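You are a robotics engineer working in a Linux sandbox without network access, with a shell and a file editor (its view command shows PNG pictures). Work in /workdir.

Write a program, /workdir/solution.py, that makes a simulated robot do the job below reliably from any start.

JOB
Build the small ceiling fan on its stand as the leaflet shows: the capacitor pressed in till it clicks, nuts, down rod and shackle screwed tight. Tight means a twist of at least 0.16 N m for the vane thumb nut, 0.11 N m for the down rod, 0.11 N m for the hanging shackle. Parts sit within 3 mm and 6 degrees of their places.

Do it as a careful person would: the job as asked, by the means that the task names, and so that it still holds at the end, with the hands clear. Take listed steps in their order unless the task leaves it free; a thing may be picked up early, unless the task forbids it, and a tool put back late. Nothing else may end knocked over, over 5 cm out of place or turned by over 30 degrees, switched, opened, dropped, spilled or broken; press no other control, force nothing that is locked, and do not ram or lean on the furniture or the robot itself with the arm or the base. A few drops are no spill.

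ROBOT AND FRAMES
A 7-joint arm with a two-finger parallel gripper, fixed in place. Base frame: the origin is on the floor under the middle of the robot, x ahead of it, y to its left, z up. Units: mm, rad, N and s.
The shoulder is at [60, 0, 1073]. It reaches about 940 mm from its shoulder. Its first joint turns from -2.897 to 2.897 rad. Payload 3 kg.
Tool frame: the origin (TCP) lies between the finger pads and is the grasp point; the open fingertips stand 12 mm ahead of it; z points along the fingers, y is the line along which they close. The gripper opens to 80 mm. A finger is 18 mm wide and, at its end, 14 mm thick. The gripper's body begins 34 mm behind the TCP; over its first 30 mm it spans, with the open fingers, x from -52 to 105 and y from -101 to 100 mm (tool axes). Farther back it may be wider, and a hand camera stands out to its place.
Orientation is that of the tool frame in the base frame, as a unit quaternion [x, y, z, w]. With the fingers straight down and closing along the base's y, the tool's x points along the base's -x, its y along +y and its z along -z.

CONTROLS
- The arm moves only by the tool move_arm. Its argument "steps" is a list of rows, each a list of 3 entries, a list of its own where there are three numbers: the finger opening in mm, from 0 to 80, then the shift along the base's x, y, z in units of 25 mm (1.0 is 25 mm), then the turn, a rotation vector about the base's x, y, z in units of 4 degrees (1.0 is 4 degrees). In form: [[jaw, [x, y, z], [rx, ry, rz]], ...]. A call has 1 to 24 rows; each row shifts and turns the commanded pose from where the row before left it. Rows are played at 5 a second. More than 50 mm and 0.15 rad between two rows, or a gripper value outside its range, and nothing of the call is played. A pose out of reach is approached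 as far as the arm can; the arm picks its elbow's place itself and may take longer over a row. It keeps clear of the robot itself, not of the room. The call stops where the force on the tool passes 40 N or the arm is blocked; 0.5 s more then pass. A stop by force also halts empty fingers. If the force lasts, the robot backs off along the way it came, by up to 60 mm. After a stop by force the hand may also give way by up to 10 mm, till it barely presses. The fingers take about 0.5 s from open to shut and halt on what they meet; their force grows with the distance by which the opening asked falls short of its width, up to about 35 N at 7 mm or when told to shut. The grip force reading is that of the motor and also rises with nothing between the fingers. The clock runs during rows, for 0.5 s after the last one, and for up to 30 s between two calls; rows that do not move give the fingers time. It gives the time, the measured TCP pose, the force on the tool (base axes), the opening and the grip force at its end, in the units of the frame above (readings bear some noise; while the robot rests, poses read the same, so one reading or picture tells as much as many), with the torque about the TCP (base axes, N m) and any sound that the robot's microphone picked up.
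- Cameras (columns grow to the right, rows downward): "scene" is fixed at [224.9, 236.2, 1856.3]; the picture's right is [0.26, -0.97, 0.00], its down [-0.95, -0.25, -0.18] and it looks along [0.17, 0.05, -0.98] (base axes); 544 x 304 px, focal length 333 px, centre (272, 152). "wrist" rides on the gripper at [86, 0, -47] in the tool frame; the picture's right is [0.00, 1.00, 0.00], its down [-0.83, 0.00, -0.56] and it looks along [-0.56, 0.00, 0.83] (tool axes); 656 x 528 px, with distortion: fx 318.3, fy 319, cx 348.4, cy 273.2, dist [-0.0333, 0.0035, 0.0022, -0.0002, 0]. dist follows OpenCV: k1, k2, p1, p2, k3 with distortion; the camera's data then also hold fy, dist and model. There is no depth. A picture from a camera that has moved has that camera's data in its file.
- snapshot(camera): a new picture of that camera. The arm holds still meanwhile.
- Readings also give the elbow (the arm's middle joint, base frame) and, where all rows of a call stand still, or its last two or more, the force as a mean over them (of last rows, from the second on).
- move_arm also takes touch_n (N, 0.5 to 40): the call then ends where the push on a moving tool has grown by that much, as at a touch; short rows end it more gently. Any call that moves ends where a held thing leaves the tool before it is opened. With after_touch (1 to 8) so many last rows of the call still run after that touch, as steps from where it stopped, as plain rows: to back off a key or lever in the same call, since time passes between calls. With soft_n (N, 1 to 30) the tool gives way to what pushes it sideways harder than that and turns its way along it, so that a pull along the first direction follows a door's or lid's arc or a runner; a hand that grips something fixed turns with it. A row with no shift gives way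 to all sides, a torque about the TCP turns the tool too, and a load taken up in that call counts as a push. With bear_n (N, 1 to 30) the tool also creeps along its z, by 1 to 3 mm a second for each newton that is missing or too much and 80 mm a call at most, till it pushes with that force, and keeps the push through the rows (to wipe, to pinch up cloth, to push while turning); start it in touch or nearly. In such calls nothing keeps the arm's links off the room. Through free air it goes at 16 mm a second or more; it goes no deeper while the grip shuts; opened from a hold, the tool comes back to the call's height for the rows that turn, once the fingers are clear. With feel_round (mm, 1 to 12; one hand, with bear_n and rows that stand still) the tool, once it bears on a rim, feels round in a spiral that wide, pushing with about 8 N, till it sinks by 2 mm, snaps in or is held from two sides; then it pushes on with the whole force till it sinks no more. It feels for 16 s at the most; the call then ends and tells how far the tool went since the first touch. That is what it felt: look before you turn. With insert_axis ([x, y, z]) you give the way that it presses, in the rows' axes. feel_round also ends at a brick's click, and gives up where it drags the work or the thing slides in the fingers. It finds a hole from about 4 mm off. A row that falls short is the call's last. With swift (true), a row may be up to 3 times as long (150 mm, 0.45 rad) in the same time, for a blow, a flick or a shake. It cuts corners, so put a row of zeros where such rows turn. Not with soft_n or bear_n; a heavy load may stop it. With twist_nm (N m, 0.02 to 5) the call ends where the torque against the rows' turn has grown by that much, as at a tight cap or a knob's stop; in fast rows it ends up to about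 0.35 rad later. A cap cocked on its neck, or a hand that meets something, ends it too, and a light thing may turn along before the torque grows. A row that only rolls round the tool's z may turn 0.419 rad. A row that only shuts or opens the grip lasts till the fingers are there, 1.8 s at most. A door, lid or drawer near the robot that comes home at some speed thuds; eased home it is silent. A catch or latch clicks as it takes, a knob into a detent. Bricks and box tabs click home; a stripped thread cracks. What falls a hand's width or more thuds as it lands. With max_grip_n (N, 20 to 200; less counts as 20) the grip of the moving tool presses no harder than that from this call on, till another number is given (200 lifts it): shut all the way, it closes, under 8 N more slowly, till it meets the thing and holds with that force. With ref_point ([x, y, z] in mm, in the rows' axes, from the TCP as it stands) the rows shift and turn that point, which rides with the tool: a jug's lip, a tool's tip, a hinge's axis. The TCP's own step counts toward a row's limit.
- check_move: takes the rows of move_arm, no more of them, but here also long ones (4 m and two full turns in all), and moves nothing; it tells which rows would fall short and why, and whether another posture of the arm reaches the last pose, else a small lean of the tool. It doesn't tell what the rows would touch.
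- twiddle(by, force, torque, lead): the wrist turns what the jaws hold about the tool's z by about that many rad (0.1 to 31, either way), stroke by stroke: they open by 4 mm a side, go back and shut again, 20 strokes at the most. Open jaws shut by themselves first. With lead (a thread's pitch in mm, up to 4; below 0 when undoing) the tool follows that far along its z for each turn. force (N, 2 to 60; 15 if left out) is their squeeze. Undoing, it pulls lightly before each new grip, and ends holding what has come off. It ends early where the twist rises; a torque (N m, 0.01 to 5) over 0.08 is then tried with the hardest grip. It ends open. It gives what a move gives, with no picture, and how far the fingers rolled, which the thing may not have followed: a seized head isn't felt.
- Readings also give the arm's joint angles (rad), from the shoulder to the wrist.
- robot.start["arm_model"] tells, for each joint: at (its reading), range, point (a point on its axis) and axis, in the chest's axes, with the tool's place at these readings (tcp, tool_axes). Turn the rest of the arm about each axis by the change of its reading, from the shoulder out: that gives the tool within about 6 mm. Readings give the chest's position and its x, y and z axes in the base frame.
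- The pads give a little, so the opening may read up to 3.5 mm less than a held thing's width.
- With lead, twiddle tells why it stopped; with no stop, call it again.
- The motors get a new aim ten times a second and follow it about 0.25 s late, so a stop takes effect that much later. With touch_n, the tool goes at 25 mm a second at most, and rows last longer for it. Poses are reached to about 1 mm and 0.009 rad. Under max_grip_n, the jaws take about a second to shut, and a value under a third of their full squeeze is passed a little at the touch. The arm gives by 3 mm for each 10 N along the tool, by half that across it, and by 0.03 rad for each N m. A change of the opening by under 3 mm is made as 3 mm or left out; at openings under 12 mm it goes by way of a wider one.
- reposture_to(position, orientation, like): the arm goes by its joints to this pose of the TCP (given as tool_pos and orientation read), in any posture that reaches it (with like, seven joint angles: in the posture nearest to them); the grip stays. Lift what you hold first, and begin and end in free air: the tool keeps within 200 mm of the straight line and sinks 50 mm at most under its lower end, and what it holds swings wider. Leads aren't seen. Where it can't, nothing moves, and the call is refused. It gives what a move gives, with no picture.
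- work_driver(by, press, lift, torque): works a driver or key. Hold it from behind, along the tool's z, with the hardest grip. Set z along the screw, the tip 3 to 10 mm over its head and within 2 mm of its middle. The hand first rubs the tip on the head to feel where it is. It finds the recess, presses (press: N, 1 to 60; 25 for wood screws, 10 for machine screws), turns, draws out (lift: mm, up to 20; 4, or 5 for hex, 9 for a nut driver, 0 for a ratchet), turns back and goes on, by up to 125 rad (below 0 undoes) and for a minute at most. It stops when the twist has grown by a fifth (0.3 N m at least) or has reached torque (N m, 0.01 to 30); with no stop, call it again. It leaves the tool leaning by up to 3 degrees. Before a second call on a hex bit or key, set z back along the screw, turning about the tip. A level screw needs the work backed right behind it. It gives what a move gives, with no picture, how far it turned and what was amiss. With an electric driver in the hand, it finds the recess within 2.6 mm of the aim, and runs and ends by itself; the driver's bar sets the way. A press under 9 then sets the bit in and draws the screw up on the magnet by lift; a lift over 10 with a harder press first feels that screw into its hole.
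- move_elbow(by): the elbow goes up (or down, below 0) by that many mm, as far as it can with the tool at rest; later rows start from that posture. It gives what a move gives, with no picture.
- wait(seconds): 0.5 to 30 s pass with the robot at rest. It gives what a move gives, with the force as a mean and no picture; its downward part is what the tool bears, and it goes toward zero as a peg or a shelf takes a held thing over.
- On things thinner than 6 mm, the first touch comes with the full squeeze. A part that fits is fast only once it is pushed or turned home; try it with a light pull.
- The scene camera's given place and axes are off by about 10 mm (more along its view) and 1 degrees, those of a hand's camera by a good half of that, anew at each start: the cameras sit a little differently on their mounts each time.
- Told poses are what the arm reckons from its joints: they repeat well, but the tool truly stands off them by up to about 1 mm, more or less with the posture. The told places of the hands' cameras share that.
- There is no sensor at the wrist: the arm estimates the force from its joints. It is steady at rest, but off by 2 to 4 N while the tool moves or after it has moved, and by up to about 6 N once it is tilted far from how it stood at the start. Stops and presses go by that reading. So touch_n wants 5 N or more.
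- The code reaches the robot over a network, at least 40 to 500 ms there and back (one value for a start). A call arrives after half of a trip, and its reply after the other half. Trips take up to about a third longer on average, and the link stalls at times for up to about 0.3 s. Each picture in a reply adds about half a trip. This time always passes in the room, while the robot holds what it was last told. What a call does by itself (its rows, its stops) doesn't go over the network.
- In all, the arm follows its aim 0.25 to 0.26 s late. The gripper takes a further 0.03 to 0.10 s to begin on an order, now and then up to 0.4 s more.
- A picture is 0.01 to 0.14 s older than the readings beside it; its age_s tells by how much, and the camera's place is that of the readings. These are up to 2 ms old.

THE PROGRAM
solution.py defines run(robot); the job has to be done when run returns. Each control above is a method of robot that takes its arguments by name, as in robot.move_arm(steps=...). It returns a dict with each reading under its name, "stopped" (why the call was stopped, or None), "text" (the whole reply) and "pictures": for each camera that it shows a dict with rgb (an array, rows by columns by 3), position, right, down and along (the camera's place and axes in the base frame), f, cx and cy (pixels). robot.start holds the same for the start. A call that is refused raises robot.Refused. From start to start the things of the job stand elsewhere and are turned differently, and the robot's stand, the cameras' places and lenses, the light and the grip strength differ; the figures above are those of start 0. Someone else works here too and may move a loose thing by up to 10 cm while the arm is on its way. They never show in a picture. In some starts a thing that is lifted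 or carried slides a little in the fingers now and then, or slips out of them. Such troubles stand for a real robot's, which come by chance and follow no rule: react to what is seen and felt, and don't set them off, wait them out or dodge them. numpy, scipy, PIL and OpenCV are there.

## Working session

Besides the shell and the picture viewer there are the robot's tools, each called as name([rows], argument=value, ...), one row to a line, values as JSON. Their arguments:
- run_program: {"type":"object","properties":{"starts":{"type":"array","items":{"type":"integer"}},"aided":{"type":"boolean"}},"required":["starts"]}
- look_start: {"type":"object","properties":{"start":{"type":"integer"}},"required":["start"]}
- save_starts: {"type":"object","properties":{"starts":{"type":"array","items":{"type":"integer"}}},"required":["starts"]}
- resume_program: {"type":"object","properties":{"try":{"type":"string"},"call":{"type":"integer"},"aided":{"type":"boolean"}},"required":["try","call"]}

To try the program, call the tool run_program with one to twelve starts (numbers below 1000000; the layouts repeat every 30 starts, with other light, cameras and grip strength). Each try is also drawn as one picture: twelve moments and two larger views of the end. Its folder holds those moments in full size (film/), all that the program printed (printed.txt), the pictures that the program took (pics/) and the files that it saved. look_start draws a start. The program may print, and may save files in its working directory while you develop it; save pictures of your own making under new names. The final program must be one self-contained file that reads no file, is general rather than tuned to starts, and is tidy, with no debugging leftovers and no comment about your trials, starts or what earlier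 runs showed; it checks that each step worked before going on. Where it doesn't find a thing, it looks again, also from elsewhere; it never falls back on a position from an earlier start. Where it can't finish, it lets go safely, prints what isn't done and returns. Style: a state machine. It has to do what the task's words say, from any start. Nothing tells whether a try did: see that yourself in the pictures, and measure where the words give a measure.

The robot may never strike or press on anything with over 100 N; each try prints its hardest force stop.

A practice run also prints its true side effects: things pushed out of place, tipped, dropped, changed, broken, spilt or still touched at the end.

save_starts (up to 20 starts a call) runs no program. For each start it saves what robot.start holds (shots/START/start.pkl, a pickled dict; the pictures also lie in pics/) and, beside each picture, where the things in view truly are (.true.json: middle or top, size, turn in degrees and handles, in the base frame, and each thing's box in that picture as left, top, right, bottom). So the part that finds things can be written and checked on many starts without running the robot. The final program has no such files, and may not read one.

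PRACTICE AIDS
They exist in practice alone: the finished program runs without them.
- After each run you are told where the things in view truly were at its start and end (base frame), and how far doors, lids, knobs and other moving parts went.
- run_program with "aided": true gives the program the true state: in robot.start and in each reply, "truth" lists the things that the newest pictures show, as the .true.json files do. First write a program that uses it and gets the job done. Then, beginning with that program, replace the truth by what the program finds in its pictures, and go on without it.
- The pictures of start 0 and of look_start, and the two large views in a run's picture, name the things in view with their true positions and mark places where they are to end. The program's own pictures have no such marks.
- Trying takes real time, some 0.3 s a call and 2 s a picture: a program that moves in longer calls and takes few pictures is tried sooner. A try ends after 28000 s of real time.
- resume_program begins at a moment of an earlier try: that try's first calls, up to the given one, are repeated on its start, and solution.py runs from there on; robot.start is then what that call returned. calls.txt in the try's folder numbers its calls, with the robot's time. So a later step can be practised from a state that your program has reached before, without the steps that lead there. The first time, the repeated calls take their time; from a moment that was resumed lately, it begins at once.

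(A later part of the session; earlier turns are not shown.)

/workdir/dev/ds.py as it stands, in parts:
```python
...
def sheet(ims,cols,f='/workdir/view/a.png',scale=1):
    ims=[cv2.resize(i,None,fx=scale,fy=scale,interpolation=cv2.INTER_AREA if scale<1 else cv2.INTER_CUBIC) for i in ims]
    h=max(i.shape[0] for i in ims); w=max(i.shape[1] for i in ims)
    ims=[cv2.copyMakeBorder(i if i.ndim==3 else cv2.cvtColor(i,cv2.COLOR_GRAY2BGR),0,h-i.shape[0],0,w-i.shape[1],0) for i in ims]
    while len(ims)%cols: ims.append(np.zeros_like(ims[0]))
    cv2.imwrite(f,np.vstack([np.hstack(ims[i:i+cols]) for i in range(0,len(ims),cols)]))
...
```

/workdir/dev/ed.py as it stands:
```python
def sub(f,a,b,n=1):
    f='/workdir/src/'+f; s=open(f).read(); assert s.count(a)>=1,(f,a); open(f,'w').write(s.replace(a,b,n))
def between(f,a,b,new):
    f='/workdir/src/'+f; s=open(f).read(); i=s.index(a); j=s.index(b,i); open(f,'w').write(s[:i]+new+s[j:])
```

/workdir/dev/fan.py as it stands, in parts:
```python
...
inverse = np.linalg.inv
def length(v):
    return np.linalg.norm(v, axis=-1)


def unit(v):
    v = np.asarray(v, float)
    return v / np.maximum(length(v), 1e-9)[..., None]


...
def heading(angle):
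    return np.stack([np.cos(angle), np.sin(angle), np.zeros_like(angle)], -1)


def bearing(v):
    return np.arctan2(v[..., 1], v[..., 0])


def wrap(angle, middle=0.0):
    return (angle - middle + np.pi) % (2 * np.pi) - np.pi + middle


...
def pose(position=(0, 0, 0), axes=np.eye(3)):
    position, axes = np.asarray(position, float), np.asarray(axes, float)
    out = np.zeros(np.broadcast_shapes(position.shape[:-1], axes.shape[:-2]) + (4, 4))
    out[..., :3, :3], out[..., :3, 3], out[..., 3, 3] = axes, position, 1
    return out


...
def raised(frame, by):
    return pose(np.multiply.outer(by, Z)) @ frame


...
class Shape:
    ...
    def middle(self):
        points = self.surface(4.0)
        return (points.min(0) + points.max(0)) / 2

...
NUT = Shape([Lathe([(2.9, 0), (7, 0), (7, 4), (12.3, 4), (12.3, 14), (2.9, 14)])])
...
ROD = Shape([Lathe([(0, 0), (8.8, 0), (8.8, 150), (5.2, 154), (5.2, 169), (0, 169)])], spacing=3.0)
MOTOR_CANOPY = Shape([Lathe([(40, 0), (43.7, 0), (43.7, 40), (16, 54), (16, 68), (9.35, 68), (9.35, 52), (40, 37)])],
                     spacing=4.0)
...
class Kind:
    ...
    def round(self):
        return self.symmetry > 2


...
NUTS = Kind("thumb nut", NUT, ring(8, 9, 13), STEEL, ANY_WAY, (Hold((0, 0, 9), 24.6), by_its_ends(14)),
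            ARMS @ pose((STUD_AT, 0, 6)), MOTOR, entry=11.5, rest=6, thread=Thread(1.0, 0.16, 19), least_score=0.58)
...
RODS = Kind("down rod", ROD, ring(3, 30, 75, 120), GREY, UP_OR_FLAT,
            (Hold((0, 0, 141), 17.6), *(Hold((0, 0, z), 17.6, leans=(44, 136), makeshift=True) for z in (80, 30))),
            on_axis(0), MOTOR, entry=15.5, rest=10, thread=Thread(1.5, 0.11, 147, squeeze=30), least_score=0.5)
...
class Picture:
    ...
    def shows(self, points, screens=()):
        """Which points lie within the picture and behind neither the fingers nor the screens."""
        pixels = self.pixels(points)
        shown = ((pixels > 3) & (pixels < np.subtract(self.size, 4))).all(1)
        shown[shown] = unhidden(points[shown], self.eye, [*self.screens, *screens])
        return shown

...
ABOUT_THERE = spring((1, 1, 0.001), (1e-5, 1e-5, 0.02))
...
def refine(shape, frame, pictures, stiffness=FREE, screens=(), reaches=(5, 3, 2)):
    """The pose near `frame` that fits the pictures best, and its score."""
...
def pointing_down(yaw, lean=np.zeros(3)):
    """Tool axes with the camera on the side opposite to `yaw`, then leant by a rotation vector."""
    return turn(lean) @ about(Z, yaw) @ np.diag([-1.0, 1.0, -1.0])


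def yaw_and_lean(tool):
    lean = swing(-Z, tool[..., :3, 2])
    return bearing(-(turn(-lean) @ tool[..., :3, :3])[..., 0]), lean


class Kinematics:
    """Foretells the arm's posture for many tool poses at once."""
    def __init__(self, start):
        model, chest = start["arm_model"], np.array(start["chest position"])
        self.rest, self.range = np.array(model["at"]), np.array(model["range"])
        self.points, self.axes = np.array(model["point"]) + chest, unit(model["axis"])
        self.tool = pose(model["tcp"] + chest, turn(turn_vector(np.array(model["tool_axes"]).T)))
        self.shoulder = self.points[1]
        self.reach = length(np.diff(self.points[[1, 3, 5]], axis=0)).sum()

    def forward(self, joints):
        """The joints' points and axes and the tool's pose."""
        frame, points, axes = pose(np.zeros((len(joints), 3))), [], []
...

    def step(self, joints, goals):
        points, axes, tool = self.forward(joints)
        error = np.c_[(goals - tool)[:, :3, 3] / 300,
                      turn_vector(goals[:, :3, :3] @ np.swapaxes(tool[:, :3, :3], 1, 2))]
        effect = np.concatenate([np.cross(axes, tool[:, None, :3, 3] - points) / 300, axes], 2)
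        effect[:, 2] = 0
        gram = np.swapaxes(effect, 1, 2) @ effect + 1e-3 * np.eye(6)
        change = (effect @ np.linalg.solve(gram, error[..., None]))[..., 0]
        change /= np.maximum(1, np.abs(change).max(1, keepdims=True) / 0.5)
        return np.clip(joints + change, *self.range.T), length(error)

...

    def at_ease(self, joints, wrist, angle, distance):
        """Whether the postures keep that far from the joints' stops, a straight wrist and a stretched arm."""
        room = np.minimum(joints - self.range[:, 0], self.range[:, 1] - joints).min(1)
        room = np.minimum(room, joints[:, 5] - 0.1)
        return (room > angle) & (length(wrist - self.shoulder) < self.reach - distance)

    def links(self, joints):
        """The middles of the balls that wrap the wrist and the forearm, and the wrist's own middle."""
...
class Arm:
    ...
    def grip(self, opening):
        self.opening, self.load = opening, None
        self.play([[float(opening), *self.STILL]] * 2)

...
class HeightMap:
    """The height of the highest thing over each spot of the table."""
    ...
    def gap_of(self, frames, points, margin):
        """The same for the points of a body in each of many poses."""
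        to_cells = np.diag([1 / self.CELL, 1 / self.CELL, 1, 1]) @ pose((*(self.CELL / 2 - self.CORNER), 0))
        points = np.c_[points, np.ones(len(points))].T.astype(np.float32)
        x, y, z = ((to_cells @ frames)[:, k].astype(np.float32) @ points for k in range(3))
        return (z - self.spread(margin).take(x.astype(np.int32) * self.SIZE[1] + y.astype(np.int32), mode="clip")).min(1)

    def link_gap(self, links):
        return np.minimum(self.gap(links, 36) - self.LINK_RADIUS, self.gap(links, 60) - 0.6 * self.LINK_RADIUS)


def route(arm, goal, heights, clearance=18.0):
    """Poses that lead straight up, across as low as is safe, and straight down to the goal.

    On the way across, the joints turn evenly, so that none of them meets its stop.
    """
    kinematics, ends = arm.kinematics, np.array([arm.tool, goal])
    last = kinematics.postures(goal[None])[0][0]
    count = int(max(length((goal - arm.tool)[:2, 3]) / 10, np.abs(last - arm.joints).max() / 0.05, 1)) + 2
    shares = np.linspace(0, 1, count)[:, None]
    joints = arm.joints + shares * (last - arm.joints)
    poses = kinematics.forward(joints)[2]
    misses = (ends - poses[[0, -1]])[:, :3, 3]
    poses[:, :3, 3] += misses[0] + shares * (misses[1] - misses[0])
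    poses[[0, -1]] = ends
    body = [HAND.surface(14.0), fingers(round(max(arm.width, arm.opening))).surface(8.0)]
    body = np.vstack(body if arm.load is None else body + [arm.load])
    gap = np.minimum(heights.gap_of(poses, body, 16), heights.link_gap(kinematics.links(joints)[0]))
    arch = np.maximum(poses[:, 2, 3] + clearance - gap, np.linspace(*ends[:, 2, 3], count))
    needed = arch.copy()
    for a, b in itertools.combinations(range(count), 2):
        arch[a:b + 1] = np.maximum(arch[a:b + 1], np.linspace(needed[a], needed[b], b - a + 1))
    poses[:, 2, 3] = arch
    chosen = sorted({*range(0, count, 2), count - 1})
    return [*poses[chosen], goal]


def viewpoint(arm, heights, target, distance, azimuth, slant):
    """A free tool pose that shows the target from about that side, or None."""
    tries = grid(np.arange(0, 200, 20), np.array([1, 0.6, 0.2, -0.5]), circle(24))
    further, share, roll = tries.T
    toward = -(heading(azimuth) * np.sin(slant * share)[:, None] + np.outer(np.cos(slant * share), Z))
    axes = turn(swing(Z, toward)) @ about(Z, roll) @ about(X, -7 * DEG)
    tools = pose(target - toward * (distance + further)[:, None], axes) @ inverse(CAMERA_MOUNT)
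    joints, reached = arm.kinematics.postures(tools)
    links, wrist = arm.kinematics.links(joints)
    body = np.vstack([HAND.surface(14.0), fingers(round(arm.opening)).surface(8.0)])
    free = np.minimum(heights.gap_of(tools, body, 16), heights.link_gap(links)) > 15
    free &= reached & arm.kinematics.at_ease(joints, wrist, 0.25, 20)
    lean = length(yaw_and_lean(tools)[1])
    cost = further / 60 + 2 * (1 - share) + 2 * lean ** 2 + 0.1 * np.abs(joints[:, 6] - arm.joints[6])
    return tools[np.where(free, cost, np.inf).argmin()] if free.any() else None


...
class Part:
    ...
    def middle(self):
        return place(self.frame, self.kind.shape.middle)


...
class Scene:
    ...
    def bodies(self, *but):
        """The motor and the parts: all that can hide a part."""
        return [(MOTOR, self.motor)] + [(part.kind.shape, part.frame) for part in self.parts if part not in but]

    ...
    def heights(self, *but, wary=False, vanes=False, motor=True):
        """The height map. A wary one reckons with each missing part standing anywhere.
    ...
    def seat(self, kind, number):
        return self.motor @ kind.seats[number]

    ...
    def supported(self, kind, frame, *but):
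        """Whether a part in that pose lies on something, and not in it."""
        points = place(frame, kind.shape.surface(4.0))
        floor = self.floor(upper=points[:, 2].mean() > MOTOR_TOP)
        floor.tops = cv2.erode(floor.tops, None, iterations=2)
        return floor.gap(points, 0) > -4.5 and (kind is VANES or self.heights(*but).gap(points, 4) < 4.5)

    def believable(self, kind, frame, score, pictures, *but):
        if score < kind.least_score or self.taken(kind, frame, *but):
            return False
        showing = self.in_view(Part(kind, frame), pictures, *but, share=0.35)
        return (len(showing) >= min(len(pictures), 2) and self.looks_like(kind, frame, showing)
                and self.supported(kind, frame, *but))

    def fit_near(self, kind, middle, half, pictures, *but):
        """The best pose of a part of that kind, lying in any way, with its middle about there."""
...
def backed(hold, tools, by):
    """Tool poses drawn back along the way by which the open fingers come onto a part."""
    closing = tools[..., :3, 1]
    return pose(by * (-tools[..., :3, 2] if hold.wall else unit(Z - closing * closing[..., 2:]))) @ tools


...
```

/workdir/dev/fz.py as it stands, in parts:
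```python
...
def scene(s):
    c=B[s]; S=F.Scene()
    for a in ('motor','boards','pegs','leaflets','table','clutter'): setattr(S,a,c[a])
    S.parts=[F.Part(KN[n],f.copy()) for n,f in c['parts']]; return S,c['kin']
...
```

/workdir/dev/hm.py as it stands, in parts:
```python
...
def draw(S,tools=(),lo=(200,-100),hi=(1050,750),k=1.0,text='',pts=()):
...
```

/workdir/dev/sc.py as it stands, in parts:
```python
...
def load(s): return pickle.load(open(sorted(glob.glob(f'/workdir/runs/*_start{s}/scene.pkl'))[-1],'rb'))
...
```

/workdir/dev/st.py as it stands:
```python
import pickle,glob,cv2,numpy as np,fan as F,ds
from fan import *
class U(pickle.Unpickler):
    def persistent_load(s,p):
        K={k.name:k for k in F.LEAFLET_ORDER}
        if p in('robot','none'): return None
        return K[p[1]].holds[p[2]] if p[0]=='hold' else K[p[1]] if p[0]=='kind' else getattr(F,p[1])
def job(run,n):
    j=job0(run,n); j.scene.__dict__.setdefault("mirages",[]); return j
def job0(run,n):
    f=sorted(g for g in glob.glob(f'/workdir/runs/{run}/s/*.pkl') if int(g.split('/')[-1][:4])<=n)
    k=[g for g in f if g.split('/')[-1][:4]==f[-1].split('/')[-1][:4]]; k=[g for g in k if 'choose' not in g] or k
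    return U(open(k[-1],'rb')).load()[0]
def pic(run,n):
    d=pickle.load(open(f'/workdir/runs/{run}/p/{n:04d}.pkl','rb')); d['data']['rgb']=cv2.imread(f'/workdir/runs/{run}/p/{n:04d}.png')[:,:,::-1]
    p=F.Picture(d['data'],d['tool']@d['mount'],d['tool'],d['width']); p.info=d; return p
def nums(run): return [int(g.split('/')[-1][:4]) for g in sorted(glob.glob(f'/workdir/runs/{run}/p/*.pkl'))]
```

```bash
cd /workdir/dev; cp fan.py /tmp/fan_old.py; cat > e1.py <<'E'
from ed import *
sub('50_arm.py','''        self.shoulder = self.points[1]
        self.reach = length(np.diff(self.points[[1, 3, 5]], axis=0)).sum()
''','''        self.shoulder = self.points[1]
        points, _, tool = self.forward(np.zeros((1, 7)))
        self.upper_arm, self.forearm, self.hand = np.diff([*points[0, [1, 3, 5]], tool[0, :3, 3]], axis=0)
        self.reach = length(self.upper_arm) + length(self.forearm)
''')
between('50_arm.py','    def step(self, joints, goals):','    def at_ease(','''    def wrist(self, tools, last_joint):
        """Where the wrist is, seen from the shoulder."""
        hand = self.hand[0] * heading(-last_joint) + self.hand[2] * Z
        return tools[:, :3, 3] - (tools[:, :3, :3] @ hand[..., None])[..., 0] - self.shoulder

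    def postures(self, tools):
        """Joint angles for each tool pose, with the elbow on top, and whether they reach it.

        The wrist's place sets the arm's joints and these the hand's; a few rounds make the two agree.
        """
        upper, fore = length(self.upper_arm), length(self.forearm)
        upper_kink, fore_kink = (np.arctan2(link[0], link[2]) for link in (self.upper_arm, self.forearm))
        wrist = tools[:, :3, 3] - self.hand[2] * tools[:, :3, 2] - self.shoulder
        for _ in range(10):
            bend = np.arccos(np.clip((length(wrist) ** 2 - upper ** 2 - fore ** 2) / (2 * upper * fore), -1, 1))
            lift = np.arccos(unit(wrist)[:, 2]) - np.arctan2(fore * np.sin(bend), upper + fore * np.cos(bend))
            facing, pitch = bearing(wrist), (lift + bend - fore_kink)[:, None]
            along = heading(facing) * np.sin(pitch) + Z * np.cos(pitch)
            across = heading(facing + np.pi / 2)
            rest = np.stack([np.cross(across, along), across, along], 1) @ tools[:, :3, :3]
            last = wrap(np.arctan2(rest[:, 2, 1], -rest[:, 2, 0]), self.range[6].mean())
            before, wrist = wrist, self.wrist(tools, last)
        joints = np.c_[facing, lift - upper_kink, 0 * bend, bend + upper_kink - fore_kink,
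                       bearing(rest[:, :, 2]), np.arccos(np.clip(rest[:, 2, 2], -1, 1)), last]
        allowed = np.clip(joints, *self.range.T)
        return allowed, (allowed == joints).all(1) & (length(wrist - before) < 1) & (bend > 0)

    def drawn_in(self, tools):
        """The poses, each drawn toward the shoulder as far as it takes to bring it in reach."""
        wrist = self.wrist(tools, self.postures(tools)[0][:, 6])
        farthest = np.sqrt(np.maximum((self.reach - 6) ** 2 - wrist[:, 2] ** 2, 0))
        return pose(heading(bearing(wrist)) * np.minimum(farthest - length(wrist[:, :2]), 0)[:, None]) @ tools

''')
between('60_world.py','    gap = np.minimum(heights.gap_of(poses, body, 16), heights.link_gap(kinematics.links(joints)[0]))','def viewpoint','''    levels = np.linspace(*ends[:, 2, 3], count)
    for _ in range(2):
        gap = np.minimum(heights.gap_of(poses, body, 16), heights.link_gap(kinematics.links(joints)[0]))
        levels = np.maximum(poses[:, 2, 3] + clearance - gap, levels)
        for a, b in itertools.combinations(range(count), 2):
            levels[a:b + 1] = np.maximum(levels[a:b + 1], np.linspace(levels[a], levels[b], b - a + 1))
        poses[:, 2, 3] = levels
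        poses = kinematics.drawn_in(poses)
        joints = kinematics.postures(poses)[0]
    up, down = (kinematics.drawn_in(raised(end, np.arange(0, level - end[2, 3], 42.0)))[1:]
                for end, level in zip(ends, levels[[0, -1]]))
    return [*up, *poses[sorted({*range(0, count, 2), count - 1})], *down[::-1], goal]


''')
sub('60_world.py','''    On the way across, the joints turn evenly, so that none of them meets its stop.
''','''    On the way across, the joints turn evenly, so that none of them meets its stop. What would be
    out of reach high up is drawn in.
''')
E
python e1.py; cd ..; python build.py dev/wrap.py; cd dev; cat > t33.py <<'E'
from st import *
import sys,time,importlib.util
sp=importlib.util.spec_from_file_location('fan_old','/tmp/fan_old.py'); O=importlib.util.module_from_spec(sp); sys.modules['fan_old']=O; sp.loader.exec_module(O)
start=pickle.load(open('../runs/022_start51/start.pkl','rb'))
K=Kinematics(start); K0=O.Kinematics(start)
rng=np.random.default_rng(0); n=20000
P=K.shoulder*(1,1,0)+heading(rng.uniform(-1,1.5,n))*rng.uniform(300,1000,(n,1))+np.outer(rng.uniform(745,1100,n),Z)
T=pose(P,pointing_down(rng.uniform(-np.pi,np.pi,n),heading(rng.uniform(0,7,n))*rng.uniform(0,1.0,(n,1))))
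t=time.time(); j,ok=K.postures(T); t1=time.time(); j0,ok0=K0.postures(T); print(t1-t,time.time()-t1)
e=K.forward(j)[2]; err=length((e-T)[:,:3,3]); print(ok.mean(),ok0.mean(),err[ok].max(),np.abs(e-T)[ok][:,:3,:3].max())
def use(j,ok): return ok&K.at_ease(j,K.links(j)[1],.15,8)
u,u0=use(j,ok),use(j0,ok0); print(u.mean(),u0.mean(),(u&~u0).sum(),(u0&~u).sum(),np.abs(j-j0)[u&u0].max(0))
print(j0[u0&~u][:10],j[u0&~u][:10])
J=job('022_start51',263); a=J.arm; m=J.move; a.kinematics=K
a.opening=m.hold.opening
goal=raised(backed(m.hold,m.tool,15),25)
for H in (J.scene.heights(),HeightMap([],1010)):
    W=np.array(route(a,goal,H))
    j,ok=K.postures(W); l,w=K.links(j)
    for p,o,ww,jj in zip(W,ok,w,j): print(p[:3,3],o,length(ww-K.shoulder).round(1),jj,np.degrees(yaw_and_lean(p)[1]))
E
OMP_NUM_THREADS=1 python t33.py
```

```text
0.09321331977844238 1.7190544605255127
0.5748 0.57195 1.0167762607191848 0.00019928407837443984
0.50615 0.47805 616 54 [0.   0.   0.   0.   0.01 0.   0.01]
[[ 1.44  0.33  0.    2.59  1.81  0.28  0.56]
 [ 1.12  0.69  0.    1.93 -1.18  0.29 -2.8 ]
 [-0.45  0.8   0.    1.63 -1.62  0.3  -2.07]
 [ 1.28  1.05  0.    1.4   1.3   0.27  0.16]
 [ 0.79  0.57  0.    2.03 -1.49  0.25 -0.42]
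 [ 0.91  0.7   0.    1.88 -1.38  0.27 -2.05]
 [-0.77  0.81  0.    1.55  1.23  0.29 -1.81]
 [ 0.77  0.83  0.    1.41 -1.7   0.35 -1.46]
 [-0.42  0.62  0.    1.52 -1.23  0.34 -1.14]
 [-0.08  0.58  0.    1.95 -1.18  0.29 -0.74]] [[ 1.44  0.33  0.    2.58  1.8   0.28  0.57]
 [ 1.12  0.69  0.    1.93 -1.19  0.29 -2.79]
 [-0.45  0.8   0.    1.63 -1.63  0.3  -2.06]
 [ 1.27  1.04  0.    1.43  1.38  0.27  0.08]
 [ 0.79  0.57  0.    2.03 -1.5   0.25 -0.41]
 [ 0.91  0.7   0.    1.88 -1.39  0.27 -2.03]
 [-0.77  0.81  0.    1.56  1.25  0.29 -1.83]
 [ 0.77  0.83  0.    1.41 -1.7   0.35 -1.45]
 [-0.42  0.62  0.    1.53 -1.23  0.34 -1.14]
 [-0.08  0.58  0.    1.96 -1.19  0.29 -0.73]]
[773.1 377.3 844.2] True 671.9 [ 0.49  0.99  0.    1.2  -0.    0.7  -1.45] [  6.67 -12.8    0.  ]
[773.58 376.21 839.25] True 674.4 [ 0.48  1.    0.    1.18  0.05  0.72 -1.41] [  8.13 -11.24   0.  ]
[774.56 375.28 834.31] True 676.6 [ 0.47  1.02  0.    1.16  0.1   0.73 -1.37] [  9.61 -10.01   0.  ]
[776.05 374.5  829.36] True 678.6 [ 0.47  1.03  0.    1.15  0.15  0.74 -1.32] [11.17 -9.07  0.  ]
[778.03 373.87 824.42] True 680.6 [ 0.46  1.05  0.    1.13  0.2   0.74 -1.28] [12.77 -8.4   0.  ]
[780.51 373.42 819.47] True 682.4 [ 0.46  1.07  0.    1.11  0.24  0.74 -1.23] [14.42 -8.01  0.  ]
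[783.44 373.15 814.53] True 684.1 [ 0.45  1.09  0.    1.1   0.29  0.73 -1.19] [16.1  -7.89  0.  ]
[786.79 373.08 809.58] True 685.8 [ 0.45  1.1   0.    1.08  0.33  0.72 -1.14] [17.8  -8.03  0.  ]
[790.53 373.23 804.64] True 687.5 [ 0.44  1.12  0.    1.07  0.38  0.7  -1.1 ] [19.51 -8.42  0.  ]
[794.6  373.63 799.69] True 689.3 [ 0.44  1.14  0.    1.05  0.42  0.69 -1.06] [21.21 -9.05  0.  ]
[796.75 373.93 797.22] True 690.2 [ 0.44  1.15  0.    1.04  0.45  0.68 -1.04] [22.06 -9.46  0.  ]
[796.75 373.93 797.22] True 690.2 [ 0.44  1.15  0.    1.04  0.45  0.68 -1.04] [22.06 -9.46  0.  ]
[773.1 377.3 886.2] True 670.1 [ 0.49  0.92  0.    1.21 -0.    0.76 -1.45] [  6.67 -12.8    0.  ]
[773.1 377.3 928.2] True 670.9 [ 0.49  0.86  0.    1.21 -0.    0.82 -1.45] [  6.67 -12.8    0.  ]
[773.1 377.3 970.2] True 674.3 [ 0.49  0.81  0.    1.18 -0.    0.9  -1.45] [  6.67 -12.8    0.  ]
[ 773.1  377.3 1012.2] True 680.3 [ 0.49  0.78  0.    1.13 -0.    0.98 -1.45] [  6.67 -12.8    0.  ]
[ 773.1   377.3  1048.55] True 687.6 [ 0.49  0.76  0.    1.07 -0.    1.06 -1.45] [  6.67 -12.8    0.  ]
[ 773.58  376.21 1048.28] True 690.0 [ 0.48  0.77  0.    1.04  0.04  1.09 -1.39] [  8.13 -11.24   0.  ]
[ 774.56  375.28 1047.9 ] True 691.8 [ 0.47  0.78  0.    1.02  0.08  1.1  -1.33] [  9.61 -10.01   0.  ]
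[ 776.05  374.5  1047.43] True 693.2 [ 0.46  0.79  0.    1.01  0.12  1.11 -1.27] [11.17 -9.07  0.  ]
[ 778.03  373.87 1046.87] True 694.1 [ 0.45  0.8   0.    1.    0.15  1.12 -1.21] [12.77 -8.4   0.  ]
[ 780.51  373.42 1046.24] True 694.7 [ 0.44  0.81  0.    0.99  0.18  1.11 -1.15] [14.42 -8.01  0.  ]
[ 783.44  373.15 1045.54] True 694.9 [ 0.44  0.81  0.    0.99  0.22  1.1  -1.08] [16.1  -7.89  0.  ]
[ 786.79  373.08 1044.78] True 694.7 [ 0.43  0.81  0.    0.99  0.25  1.09 -1.02] [17.8  -8.03  0.  ]
[ 790.53  373.23 1043.96] True 694.3 [ 0.43  0.82  0.    1.    0.28  1.06 -0.96] [19.51 -8.42  0.  ]
[ 794.6   373.63 1043.08] True 693.7 [ 0.42  0.82  0.    1.    0.31  1.04 -0.91] [21.21 -9.05  0.  ]
[ 796.75  373.93 1042.62] True 693.3 [ 0.42  0.82  0.    1.01  0.33  1.02 -0.88] [22.06 -9.46  0.  ]
[ 796.75  373.93 1007.22] True 687.5 [ 0.42  0.84  0.    1.07  0.35  0.95 -0.91] [22.06 -9.46  0.  ]
[796.75 373.93 965.22] True 683.0 [ 0.43  0.88  0.    1.11  0.37  0.87 -0.94] [22.06 -9.46  0.  ]
[796.75 373.93 923.22] True 681.1 [ 0.43  0.93  0.    1.13  0.39  0.81 -0.97] [22.06 -9.46  0.  ]
[796.75 373.93 881.22] True 681.6 [ 0.43  0.99  0.    1.12  0.41  0.75 -0.99] [22.06 -9.46  0.  ]
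[796.75 373.93 839.22] True 684.7 [ 0.44  1.07  0.    1.09  0.43  0.71 -1.02] [22.06 -9.46  0.  ]
[796.75 373.93 797.22] True 690.2 [ 0.44  1.15  0.    1.04  0.45  0.68 -1.04] [22.06 -9.46  0.  ]
```

```bash
cd /workdir/dev; cat ../src/40_vision.py; grep -v "^    \.\|^    seen" ../runs/022_start54/log.txt | head -8
```

```text
# ------------------------------------------------------------------------------ vision

def told_camera(data):
    return pose(data["position"], turn(turn_vector(np.c_[data["right"], data["down"], data["along"]])))


def unhidden(points, eye, screens):
    """Which points lie behind none of the screens, each of them a shape and its pose."""
    shown = np.ones(len(points), bool)
    for shape, frame in screens:
        back = inverse(frame)
        shown[shown] = ~shape.hides(place(back, points[shown]), place(back, eye))
    return shown


class Picture:
    """A picture without its lens distortion. A wrist picture knows the tool's pose and opening."""

    BINS = 8

    def __init__(self, data, camera, tool=None, opening=80.0):
        self.lens = np.array([[data["f"], 0, data["cx"]], [0, data.get("fy", data["f"]), data["cy"]], [0, 0, 1]])
        self.size = data["rgb"].shape[1::-1]
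        maps = cv2.initUndistortRectifyMap(self.lens, np.array(data.get("dist", [0.0] * 5)), None, self.lens,
                                           self.size, cv2.CV_32FC1)
        self.rgb = cv2.remap(data["rgb"].astype(np.float32), *maps, cv2.INTER_CUBIC).clip(0, 255)
        self.image = cv2.GaussianBlur(np.sqrt(self.rgb + 8), (0, 0), 0.6)
        self.camera, self.tool, self.responses = camera, tool, {}
        self.screens = [] if tool is None else [(fingers(round(opening), 1.5), tool)]

    @property
    def eye(self):
        return self.camera[:3, 3]

    def homogeneous(self, points):
        return place(inverse(self.camera), points) @ self.lens.T

    def pixels(self, points):
        seen = self.homogeneous(points)
        return seen[..., :2] / np.maximum(seen[..., 2:], 1)

    def shows(self, points, screens=()):
        """Which points lie within the picture and behind neither the fingers nor the screens."""
        pixels = self.pixels(points)
        shown = ((pixels > 3) & (pixels < np.subtract(self.size, 4))).all(1)
        shown[shown] = unhidden(points[shown], self.eye, [*self.screens, *screens])
        return shown

    def sample(self, image, pixels):
        return cv2.remap(image, pixels.astype(np.float32), None, cv2.INTER_LINEAR, borderMode=cv2.BORDER_REPLICATE)

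    def tints(self, points):
        """The colour at each point, as logarithms: red over green, green over blue, and brightness."""
        pixels = self.pixels(points)[:, None]
        rgb = np.vstack([self.sample(self.rgb, pixels[k:k + 30000])[:, 0] for k in range(0, len(points), 30000)])
        return np.log(rgb + 4) @ np.array([[1, 0, 1 / 3], [-1, 1, 1 / 3], [0, -1, 1 / 3]])

    def edges_across(self, pixels, normals, reach):
        """The offsets and strengths of the edges that cross each normal within `reach` pixels."""
        offsets = np.arange(-reach - 1, reach + 1.1, 0.5)
        line = pixels[:, None] + offsets[:, None] * normals[:, None]
        sideways = normals[:, None, ::-1] * (1, -1)
        profile = sum(self.sample(self.image, line + side * sideways) for side in (-1.2, 0, 1.2)) / 3
        slope = length(profile[:, 2:] - profile[:, :-2])
        before, middle, after = slope[:, :-2], slope[:, 1:-1], slope[:, 2:]
        peaks = offsets[2:-2] + 0.25 * (before - after) / np.minimum(before - 2 * middle + after, -1e-6)
        strengths = ((middle > before) & (middle >= after)) * edge_strength(middle)
        return np.where(strengths > 0, peaks, 0), strengths

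    def response(self, spread):
        """For each direction and pixel, how strong an edge of that direction is within `spread` pixels."""
        if spread not in self.responses:
            window = cv2.getStructuringElement(cv2.MORPH_ELLIPSE, (2 * spread + 1,) * 2)
            self.responses[spread] = np.stack([
                cv2.addWeighted(cv2.dilate(layer, window), 0.6,
                                cv2.GaussianBlur(cv2.dilate(layer, None), (0, 0), spread / 2), 0.4, 0)
                for layer in self.layers])
        return self.responses[spread]

    def layers(self):
        """The strength of the edges, from 0 to 255, in each of their directions."""
        du, dv = (cv2.Sobel(self.image, -1, *order, scale=1 / 8) for order in ((1, 0), (0, 1)))
        uu, uv, vv = (cv2.blur(np.sum(a * b, 2), (3, 3)) for a, b in ((du, du), (du, dv), (dv, dv)))
        strength, direction = edge_strength(np.sqrt(uu + vv + 1e-6)), np.arctan2(2 * uv, uu - vv) / 2
        return [(255 * strength * cv2.pow(np.cos(direction - float(angle)), 8)).astype(np.uint8)
                for angle in circle(self.BINS) / 2]


def edge_strength(slope):
    return np.clip((slope - 0.15) / 0.55, 0, 1)


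class Evidence:
    """The picture edges near a shape's own edges, and how a change of pose would move the latter."""

    def __init__(self, shape, frame, pictures, screens, reach):
        parts, middle = [], place(frame, shape.middle)
        for picture in pictures:
            points, pieces = shape.edges(place(inverse(frame), picture.eye))
            points, pieces = place(frame, points), pieces @ frame[:3, :3].T
            shown = picture.shows(points, screens)
            if not shown.any():
                continue
            points, pixels = points[shown], picture.pixels(points[shown])
            along = picture.pixels(points + pieces[shown] / 10) - pixels
            normals = unit(along)[:, ::-1] * (1, -1)
            pull = np.stack([np.sum((picture.pixels(points + axis / 10) - pixels) * normals, 1) * 10
                             for axis in np.eye(3)], 1)
            axes = picture.camera[:3, :3]
            effect = np.c_[pull, np.cross(points - middle, pull),
                           -pull @ axes, -np.cross(points - picture.eye, pull) @ axes]
            parts.append((effect, length(along) * 10, *picture.edges_across(pixels, normals, reach)))
        nothing = (np.zeros((0, 12)), np.zeros(0), np.zeros((0, 4 * reach + 1)), np.zeros((0, 4 * reach + 1)))
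        self.effect, self.spans, self.offsets, self.strengths = map(np.concatenate, zip(nothing, *parts))
        self.reach = reach

    def nearness(self, shifts, width):
        return self.strengths * np.exp(-0.5 * ((self.offsets - shifts[:, None]) / width) ** 2)

    def score(self):
        """The share of the shape's edges that the pictures show in their place."""
        found = self.nearness(np.zeros(len(self.spans)), 1.0).max(1, initial=0)
        return found @ self.spans / (self.spans.sum() + 20)

    def solve(self, stiffness, strain):
        """The change that lays the edges on the picture's, against a spring that is already strained."""
        effect, change = self.effect[:, :len(strain)], np.zeros(len(strain))
        for width in np.geomspace(self.reach / 2, max(self.reach / 6, 0.6), 10):
            near = self.nearness(effect @ change, width)
            weighted = effect * (self.spans / (near.sum(1) + 0.3))[:, None]
            change = np.linalg.solve(weighted.T @ (effect * near.sum(1)[:, None]) + stiffness,
                                     weighted.T @ np.sum(near * self.offsets, 1) - stiffness @ strain)
        return change


def spring(shifts, turns, axes=np.eye(3), pivot=np.zeros(3)):
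    """The stiffness that lets a pose shift and turn by about that much along and about the axes.

    The turns are about a pivot, given from the shape's middle.
    """
    strain = np.kron(np.eye(2), axes.T)
    strain[:3, 3:] = axes.T @ np.cross(np.eye(3), pivot).T
    return strain.T @ np.diag(1 / np.r_[shifts, turns] ** 2) @ strain


FREE = spring((5, 5, 5), (0.3, 0.3, 0.3))
STANDING = spring((10, 10, 0.001), (1e-5, 1e-5, 0.3))
SEATED = spring((1, 1, 1), (0.01, 0.01, 0.1))
NEARLY_THERE = spring((1, 1, 0.001), (1e-5, 1e-5, 0.0005))
ABOUT_THERE = spring((1, 1, 0.001), (1e-5, 1e-5, 0.02))


def nudged(shape, frame, change):
    middle = place(frame, shape.middle)
    return pose(middle + change[:3], turn(change[3:6])) @ pose(-middle) @ frame


def refine(shape, frame, pictures, stiffness=FREE, screens=(), reaches=(5, 3, 2)):
    """The pose near `frame` that fits the pictures best, and its score."""
    strain = np.zeros(6)
    for reach in reaches:
        change = Evidence(shape, frame, pictures, screens, reach).solve(stiffness, strain)
        frame, strain = nudged(shape, frame, change), strain + change
    return frame, Evidence(shape, frame, pictures, screens, 2).score()


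def calibrate(shape, frame, pictures, reaches=(24, 16, 12, 8, 6, 4, 3, 2, 2)):
    """Fit a thing's pose and the camera's place on the hand together, and correct the pictures."""
    stiffness, strain = np.zeros((12, 12)), np.zeros(12)
    stiffness[:6, :6], stiffness[6:, 6:] = STANDING, spring((8, 8, 8), (0.02, 0.02, 0.02))
    for reach in reaches:
        change = Evidence(shape, frame, pictures, (), reach).solve(stiffness, strain)
        frame, strain = nudged(shape, frame, change), strain + change
        for picture in pictures:
            picture.camera = picture.camera @ pose(change[6:9], turn(change[9:]))
    return frame, Evidence(shape, frame, pictures, (), 2).score()


DIRECTIONS = sphere(200)


@functools.cache
def template(shape, direction):
    """Some edges of a shape as they show from afar, about its middle."""
    points, pieces = shape.edges(shape.middle + DIRECTIONS[direction] * max(300, 3 * shape.radius))
    reach = np.cumsum(length(np.cross(pieces, DIRECTIONS[direction])))
    chosen = np.searchsorted(reach, np.linspace(0.01, 0.99, 56) * reach[-1])
    return points[chosen] - shape.middle, unit(pieces[chosen])


def match(shape, axes, middles, pictures, spread, screens=()):
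    """How well the pictures bear out the shape with axes[k] and its middle at middles[k, m]."""
    centre = middles.mean((0, 1))
    total, weight = np.zeros(middles.shape[:2]), np.full(middles.shape[:2], 0.3)
    for picture in pictures:
        shown = picture.shows(middles[0], screens)
        if not shown.any():
            continue
        directions = (unit(picture.eye - centre) @ axes @ DIRECTIONS.T).argmax(1)
        points, pieces = (np.stack(part) @ np.swapaxes(axes, 1, 2)
                          for part in zip(*(template(shape, int(k)) for k in directions)))
        along = picture.pixels(centre + points + pieces) - picture.pixels(centre + points)
        bins = np.round((bearing(along) / np.pi + 0.5) * Picture.BINS).astype(np.int32) % Picture.BINS
        scale = picture.lens[0, 0] / length(picture.eye - centre)
        response = picture.response(int(np.clip(round(spread * scale), 1, 8)))
        width, height = picture.size
        offsets = (points @ picture.camera[:3, :3] @ picture.lens.T).astype(np.float32)
        for some in np.array_split(np.arange(len(axes)), min(len(axes), len(axes) * len(shown) // 600 + 1)):
            origins = picture.homogeneous(middles[some][:, shown]).astype(np.float32)
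            u, v, depth = (origins[:, :, None, c] + offsets[some, None, :, c] for c in range(3))
            depth = np.maximum(depth, 1)
            cells = ((v / depth + 0.5).clip(0, height - 1).astype(np.int32) * width
                     + (u / depth + 0.5).clip(0, width - 1).astype(np.int32) + bins[some, None] * width * height)
            total[np.ix_(some, shown)] += response.take(cells).sum(2, dtype=np.int32) / (255 * cells.shape[2])
        weight += shown
    return total / weight


def search(shape, axes, spots, pictures, spread, count, apart=0.0, screens=()):
    """The best few poses in which the shape, with one of the axes, rests under its middle on a spot.

    The poses differ in their axes or lie a little apart; with `apart`, they lie that far apart.
    """
    if not len(spots):
        return []
    rises = np.multiply.outer(-((shape.surface(4.0) - shape.middle) @ axes[:, 2].T).min(0), Z)
    tiles = np.unique((spots[:, :2] - spots[:, :2].min(0)) // 150, axis=0, return_inverse=True)[1].ravel()
    scores, best = np.zeros((len(axes), len(spots))), []
    for tile in range(tiles.max() + 1):
        scores[:, tiles == tile] = match(shape, axes, spots[tiles == tile] + rises[:, None], pictures, spread, screens)
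    while len(best) < count and scores.max() > 0:
        k, m = np.unravel_index(scores.argmax(), scores.shape)
        best.append(pose(spots[m] + rises[k], axes[k]) @ pose(-shape.middle))
        alike = (length((axes - axes[k]).reshape(-1, 9)) < 0.6) | (apart > 0)
        scores[alike[:, None] & (length(spots - spots[m]) < (apart or 4 * spread))] = 0
    return best


def best_fit(shape, frames, pictures, *settings, **named):
    """Refine each of the poses, and give the best with its score."""
    fits = [refine(shape, frame, pictures, *settings, **named) for frame in frames]
    return max(fits, key=lambda fit: fit[1], default=(None, 0.0))


def patch(centre, half, spacing, heights):
    """Spots in a square about a point, at each of the heights."""
    offsets = np.arange(-half, half + 0.01, spacing)
    return grid(centre[0] + offsets, centre[1] + offsets, np.array(heights, float))


0 t=0 cpu=0 FIND_FAN 
22 t=55 cpu=8 SURVEY 
36 t=118 cpu=35 DRAW_NEAR 
36 t=118 cpu=36 SEEK 
45 t=141 cpu=46 INSPECT vane [366. 527. 766.] t0
47 t=155 cpu=46 SEEK 
56 t=173 cpu=58 INSPECT vane [366. 527. 766.] t0
63 t=199 cpu=59 TAKE vane [366. 527. 766.] t0 H0 lean 4/4 cost 1.3 seat 2 let 0
```

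```bash
cd /workdir; sed -n 98,175p runs/022_start30/log.txt | cut -c1-200
```

```text
312 t=1200 cpu=69 INSPECT capacitor [150. 706. 758.] t90
    .319 elbow
320 t=1217 cpu=70 TAKE capacitor [150. 705. 758.] t90 H0 lean 42/48 cost 7.4 seat 0 let 25
    seen take [-0.12  0.56 -0.  ] [ 0.  -0.   0.7] score 0.71
    .323 move {'touch_n': 8} p [133.7 705.2 764.5] F [ 0.7 -0.9 -0.3] T-0.01 w 28.5 j3 0.01 j7 -0.93 
329 t=1235 cpu=71 FIT capacitor [149. 706. 758.] t90
    grip: part moved in hand [-0.03  0.02  5.01] [ -0.1 -17.4   0.1] score 0.75
!! the capacitor has slid in the fingers
332 t=1242 cpu=71 FIT capacitor [149. 706. 758.] t90
    grip: part moved in hand [ 0.02 -0.01  0.09] [ 0.  -0.3 -0. ] score 0.71
    seen fit [-0.06 -0.5  -0.  ] [-0.  0. -0.] score 0.58
    .339 move {'touch_n': 24} p [494.9 455.6 849.4] F [-4.3 -1.2 18.7] T0.07 w 18.6 j3 0.31 j7 -1.91 heard: snap
341 t=1261 cpu=71 CHECK capacitor [491. 463. 829.] t0
    seen check [-0.04 -0.27  0.  ] [ 0.  -0.   0.2] score 0.73
    on fan [-0.5  -1.22 -1.34] tilt 2.2
346 t=1276 cpu=72 INSPECT down rod [724. 130. 832.] t0
352 t=1294 cpu=74 TAKE down rod [724. 130. 832.] t0 H0 lean 0/0 cost 0.0 seat 0 let 0
    seen take [ 0.22 -0.45 -0.  ] [-0. -0. -0.] score 0.61
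    .355 move {'touch_n': 8} p [724.5 130.2 894.4] F [-0.4  0.5 -0.6] T-0.15 w 25.8 j3 -0.25 j7 -0.79 
361 t=1310 cpu=74 FIT down rod [724. 130. 832.] t0
    grip: part moved in hand [-0.25  0.3  -0.41] [0.2 0.4 0. ] score 0.66
    seen fit [-0.26  0.15  0.  ] [ 0.   0.  -0.1] score 0.73
    .367 move {'touch_n': 6} p [472.9 444.6 970.4] F [-0.6  0.5 -0.7] T-0.14 w 17.4 j3 0.02 j7 -0.75 stopped in row 7: touch
369 t=1325 cpu=74 TIGHTEN down rod [473. 445. 908.] t0
    .371 move {'touch_n': 8} p [472.4 444.3 969.4] F [-1.4  0.4  0. ] T-0.09 w 27.3 j3 0.03 j7 -0.74 
    .376 twid {'by': 31, 'lead': 1.5, 'force': 30, 'torque': 0.22999999999999998} p [473.  445.  964.9] F [-0.6 -1.  -0.2] T-0.16 w 28.5 j3 0.05 j7 1.90 fingers rolled: 18.326 | strokes: 7
    .378 twid {'by': 31, 'lead': 1.5, 'force': 30, 'torque': 0.22999999999999998} p [473.3 444.9 959.3] F [-0.4 -1.8 -2.3] T-0.20 w 28.5 j3 0.12 j7 1.75 fingers rolled: 18.675 | strokes: 7
    .380 twid {'by': 31, 'lead': 1.5, 'force': 30, 'torque': 0.22999999999999998} p [473.1 445.  959.5] F [-0.7 -0.3 -3.5] T-0.17 w 28.5 j3 0.45 j7 -0.67 fingers rolled: 0.384 | strokes: 2 | stopped: 
381 t=1481 cpu=75 CHECK down rod [473. 445. 908.] t0
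    seen check [-0.43 -0.15  0.  ] [ 0. -0. -0.] score 0.67
    on fan [ 0.73  0.1  -0.22] tilt 0.2
386 t=1494 cpu=76 INSPECT motor canopy [569.  96. 782.] t0
393 t=1512 cpu=78 TAKE motor canopy [569.  96. 782.] t0 H0 lean 12/12 cost 3.4 seat 0 let 0
    seen take [-0.01  0.13 -0.  ] [0. 0. 0.] score 0.68
    .396 move {'touch_n': 8} p [569.9  96.7 817.3] F [-0.5 -0.1  1. ] T-0.18 w 41.4 j3 0.09 j7 -0.30 
402 t=1529 cpu=78 FIT motor canopy [569.  96. 782.] t0
    grip: part moved in hand [-0.04  0.01  0.13] [-0.1 -0.6 -0. ] score 0.69
    seen fit [0. 0. 0.] [-0. -0. -0.] score 0.00
!! fit: the fan is not where it was
404 t=1534 cpu=78 RECOVER 
405 t=1537 cpu=80 SET_ASIDE motor canopy [569.  96. 782.] t0
    .407 move {'touch_n': 5} p [587.  184.6 816.4] F [-1.2 -0.3  0.2] T-0.16 w 30.9 j3 0.16 j7 -0.46 stopped in row 13: touch
409 t=1550 cpu=80 REGAIN 
427 t=1598 cpu=84 INSPECT motor canopy [586. 183. 782.] t0
434 t=1617 cpu=85 TAKE motor canopy [586. 183. 782.] t0 H0 lean 8/8 cost 3.3 seat 0 let 0
    seen take [ 0.03  0.01 -0.  ] [ 0. -0. -0.] score 0.67
    .437 move {'touch_n': 8} p [586.8 183.8 817.3] F [-1.8  0.1  1.2] T-0.03 w 41.1 j3 0.30 j7 -0.02 
443 t=1634 cpu=86 FIT motor canopy [586. 183. 782.] t0
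    grip: part moved in hand [-0.05 -0.05  0.2 ] [ 0.2 -0.3  0. ] score 0.69
    seen fit [0. 0. 0.] [-0. -0. -0.] score 0.00
!! fit: the fan is not where it was
445 t=1638 cpu=86 RECOVER 
446 t=1641 cpu=87 SET_ASIDE motor canopy [586. 183. 782.] t0
    .448 move {'touch_n': 5} p [587.4 183.5 817.6] F [ 0.5 -1.9 -0.8] T-0.12 w 31.2 j3 0.29 j7 -0.01 stopped in row 14: touch
450 t=1655 cpu=88 REGAIN 
468 t=1704 cpu=91 INSPECT motor canopy [586. 183. 782.] t0
475 t=1723 cpu=93 TAKE motor canopy [586. 183. 782.] t0 H0 lean 12/12 cost 3.4 seat 0 let 0
    seen take [-0.01 -0.   -0.  ] [ 0. -0.  0.] score 0.77
    .478 move {'touch_n': 8} p [585.7 184.1 816.9] F [-0.4 -2.1 -0.2] T0.01 w 41.1 j3 0.54 j7 -0.47 
484 t=1740 cpu=93 FIT motor canopy [586. 183. 782.] t0
    grip: part moved in hand [-1.08 -0.01  6.45] [ 0.  -0.6  0.1] score 0.72
!! the motor canopy has slid in the fingers
486 t=1745 cpu=93 FIT motor canopy [586. 183. 782.] t0
    grip: part moved in hand [-0.02  0.   -0.05] [0. 0. 0.] score 0.71
    seen fit [0. 0. 0.] [-0.  0. -0.] score 0.00
!! fit: the fan is not where it was
488 t=1749 cpu=94 RECOVER 
489 t=1752 cpu=95 SET_ASIDE motor canopy [586. 183. 782.] t0
    .491 move {'touch_n': 5} p [586.  184.8 826. ] F [0.5 0.8 1.3] T-0.09 w 30.0 j3 0.53 j7 -0.30 stopped in row 11: touch
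493 t=1765 cpu=96 REGAIN 
    .502 elbow
512 t=1816 cpu=99 INSPECT motor canopy [585. 183. 782.] t0
518 t=1834 cpu=101 TAKE motor canopy [585. 184. 782.] t0 H0 lean 12/12 cost 3.7 seat 0 let 0
    seen take [ 0.07 -0.06 -0.  ] [0. 0. 0.] score 0.79
    .521 move {'touch_n': 8} p [587.  182.6 817.6] F [-0.8  0.3  0.9] T0.01 w 40.8 j3 0.38 j7 -2.33 
527 t=1852 cpu=101 FIT motor canopy [585. 184. 782.] t0
    grip: part moved in hand [ 0.02 -0.07  0.09] [-0.3  0.1  0.1] score 0.74
    seen fit [ 0.65  0.03 -0.15] [-0.  0. -0.] score 0.68
```

```bash
cd /workdir/dev; cat > t34.py <<'E'
from st import *
ims=[]
for run,n in (('022_start30',402),('022_start30',527),('022_start31',None),('022_start32',None),('022_start51',None),('021_start16',None)):
    if n is None:
        n=[int(l.split()[0]) for l in open(f'../runs/{run}/log.txt') if 'FIT motor canopy' in l][0]
    J=job(run,n); S=J.scene; m=[k for k in nums(run) if k>n][0]; p=pic(run,m)
    f=p.tool@inverse(J.move.grip)
    ims.append(ds.draw(p,[(ROD,S.seat(RODS,0)),(MOTOR_CANOPY,f)],text=f'{run} {m}'))
    print(np.degrees(yaw_and_lean(p.tool)[1]),J.move.grip[:3,3],J.move.grip[:3,2],p.eye-f[:3,3])
ds.sheet(ims,3,scale=.8)
E
OMP_NUM_THREADS=1 python t34.py
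```

```text
[-11.35  -3.1    0.  ] [ 1.17  0.   68.2 ] [-0.21  0.   -0.98] [ 12.66 -67.44 128.51]
[11.53  3.55  0.  ] [-1.37  0.   69.4 ] [ 0.21  0.   -0.98] [ 19.27 -87.21  96.61]
[-3.54 -0.48  0.  ] [ 0.34  0.   68.4 ] [-0.07  0.   -1.  ] [ -1.28 -73.54 114.19]
[ 8.01 -1.33  0.  ] [-1.26  0.   72.  ] [ 0.14  0.   -0.99] [-15.77 -81.45 101.3 ]
[ 3.84 -1.31  0.  ] [-0.03  0.   68.8 ] [ 0.07  0.   -1.  ] [-26.39 -82.   112.63]
[23.57  5.59  0.  ] [-2.25  0.   68.9 ] [ 0.41  0.   -0.91] [  21.87 -102.28   79.78]
```

View /workdir/view/a.png

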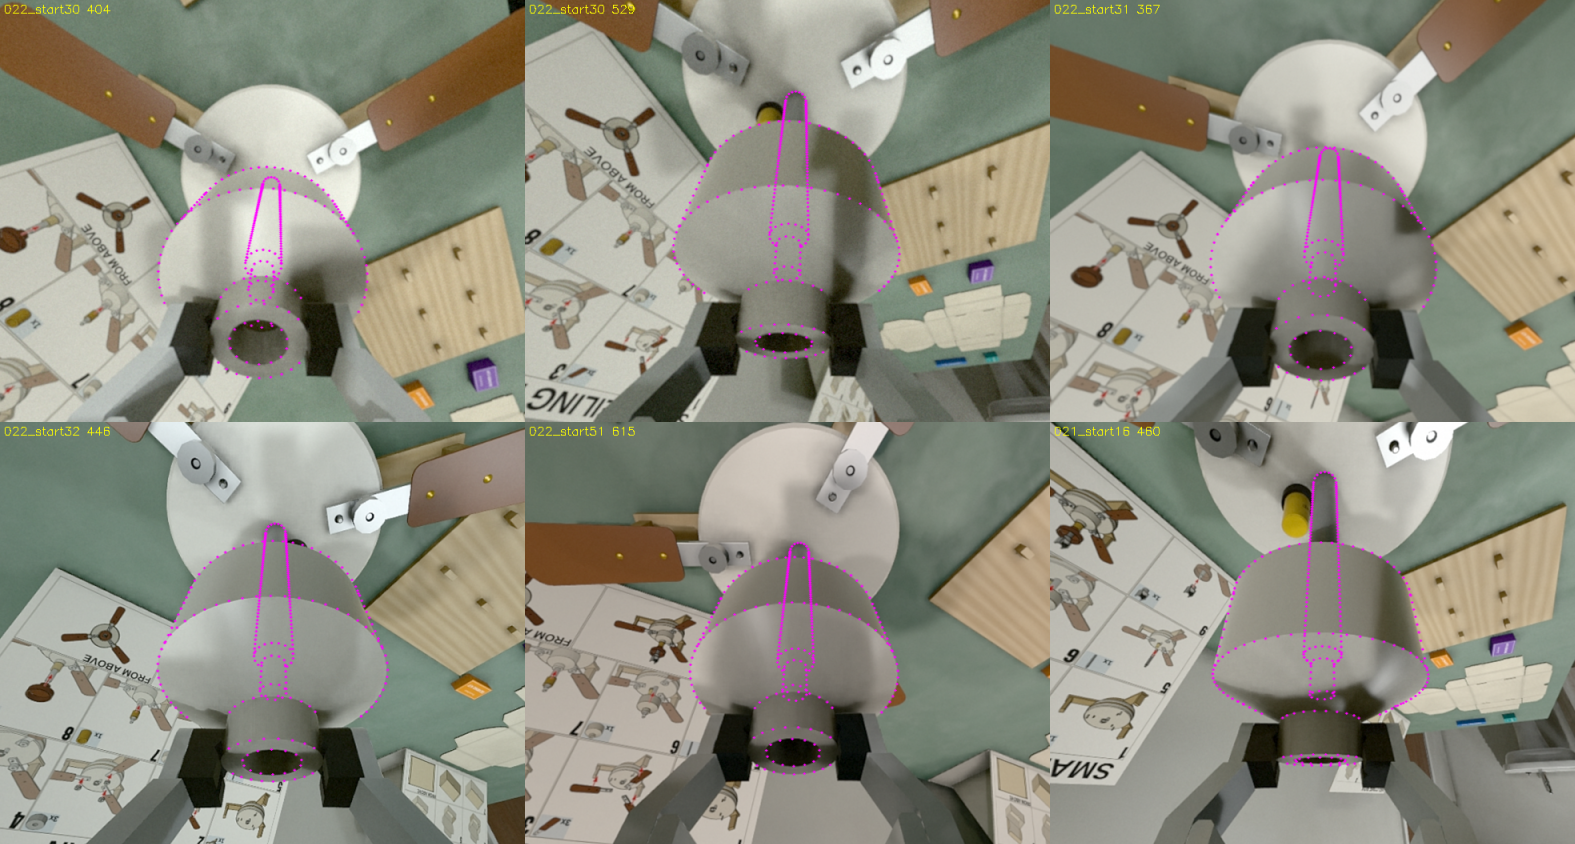

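```bash
cd /workdir/dev; cat > t35.py <<'E'
from st import *
run='022_start54'
J=job(run,480); nut=J.move.part; print(nut.frame)
J0=job(run,36); S=J0.scene
print([(p.kind.name,p.middle.round()) for p in S.parts]); print([b[:3,3] for b in S.boards])
ims=[]
for n in nums(run):
    if 22<n<57 or 472<n<481:
        p=pic(run,n)
        if p.shows(nut.middle[None])[0]:
            sc=refine(NUT,nut.frame,[p],ABOUT_THERE,S.bodies())[1]
            ims.append(ds.draw(p,[(NUT,nut.frame)],size=200,text=f'{n} {sc:.2f}'))
ds.sheet(ims,7)
P=[pic(run,n) for n in nums(run) if 22<n<=31]
print(len(P),[n for n in nums(run) if 22<n<57])
f,sc=S.fit_near(NUTS,nut.middle,6,P); print(f,sc,S.believable(NUTS,f,sc,P),S.supported(NUTS,f))
E
OMP_NUM_THREADS=1 python t35.py
```

```text
[[  0.82   0.5    0.28 893.27]
 [ -0.52   0.85  -0.03  96.58]
 [ -0.25  -0.12   0.96 741.46]
 [  0.     0.     0.     1.  ]]
[('motor canopy', array([752., 154., 782.])), ('ceiling canopy', array([749., -39., 772.])), ('down rod', array([830.,  95., 832.])), ('sleeve', array([626.,  84., 763.])), ('capacitor', array([586.,  48., 758.])), ('shackle', array([697.,  48., 760.])), ('thumb nut', array([532., 106., 748.])), ('thumb nut', array([718., 240., 755.])), ('vane', array([366., 527., 766.])), ('vane', array([235., 636., 766.])), ('vane', array([300., 581., 766.]))]
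[array([299.03, 578.84, 748.  ]), array([710.3 ,  95.39, 748.  ])]
4 [24, 26, 28, 31, 34, 36, 38, 40, 42, 45, 47, 49, 51, 53, 56]
[[  0.11   0.95   0.29 893.18]
 [ -0.99   0.12  -0.03  96.43]
 [ -0.06  -0.29   0.96 741.75]
 [  0.     0.     0.     1.  ]] 0.5709970558503591 False True
```

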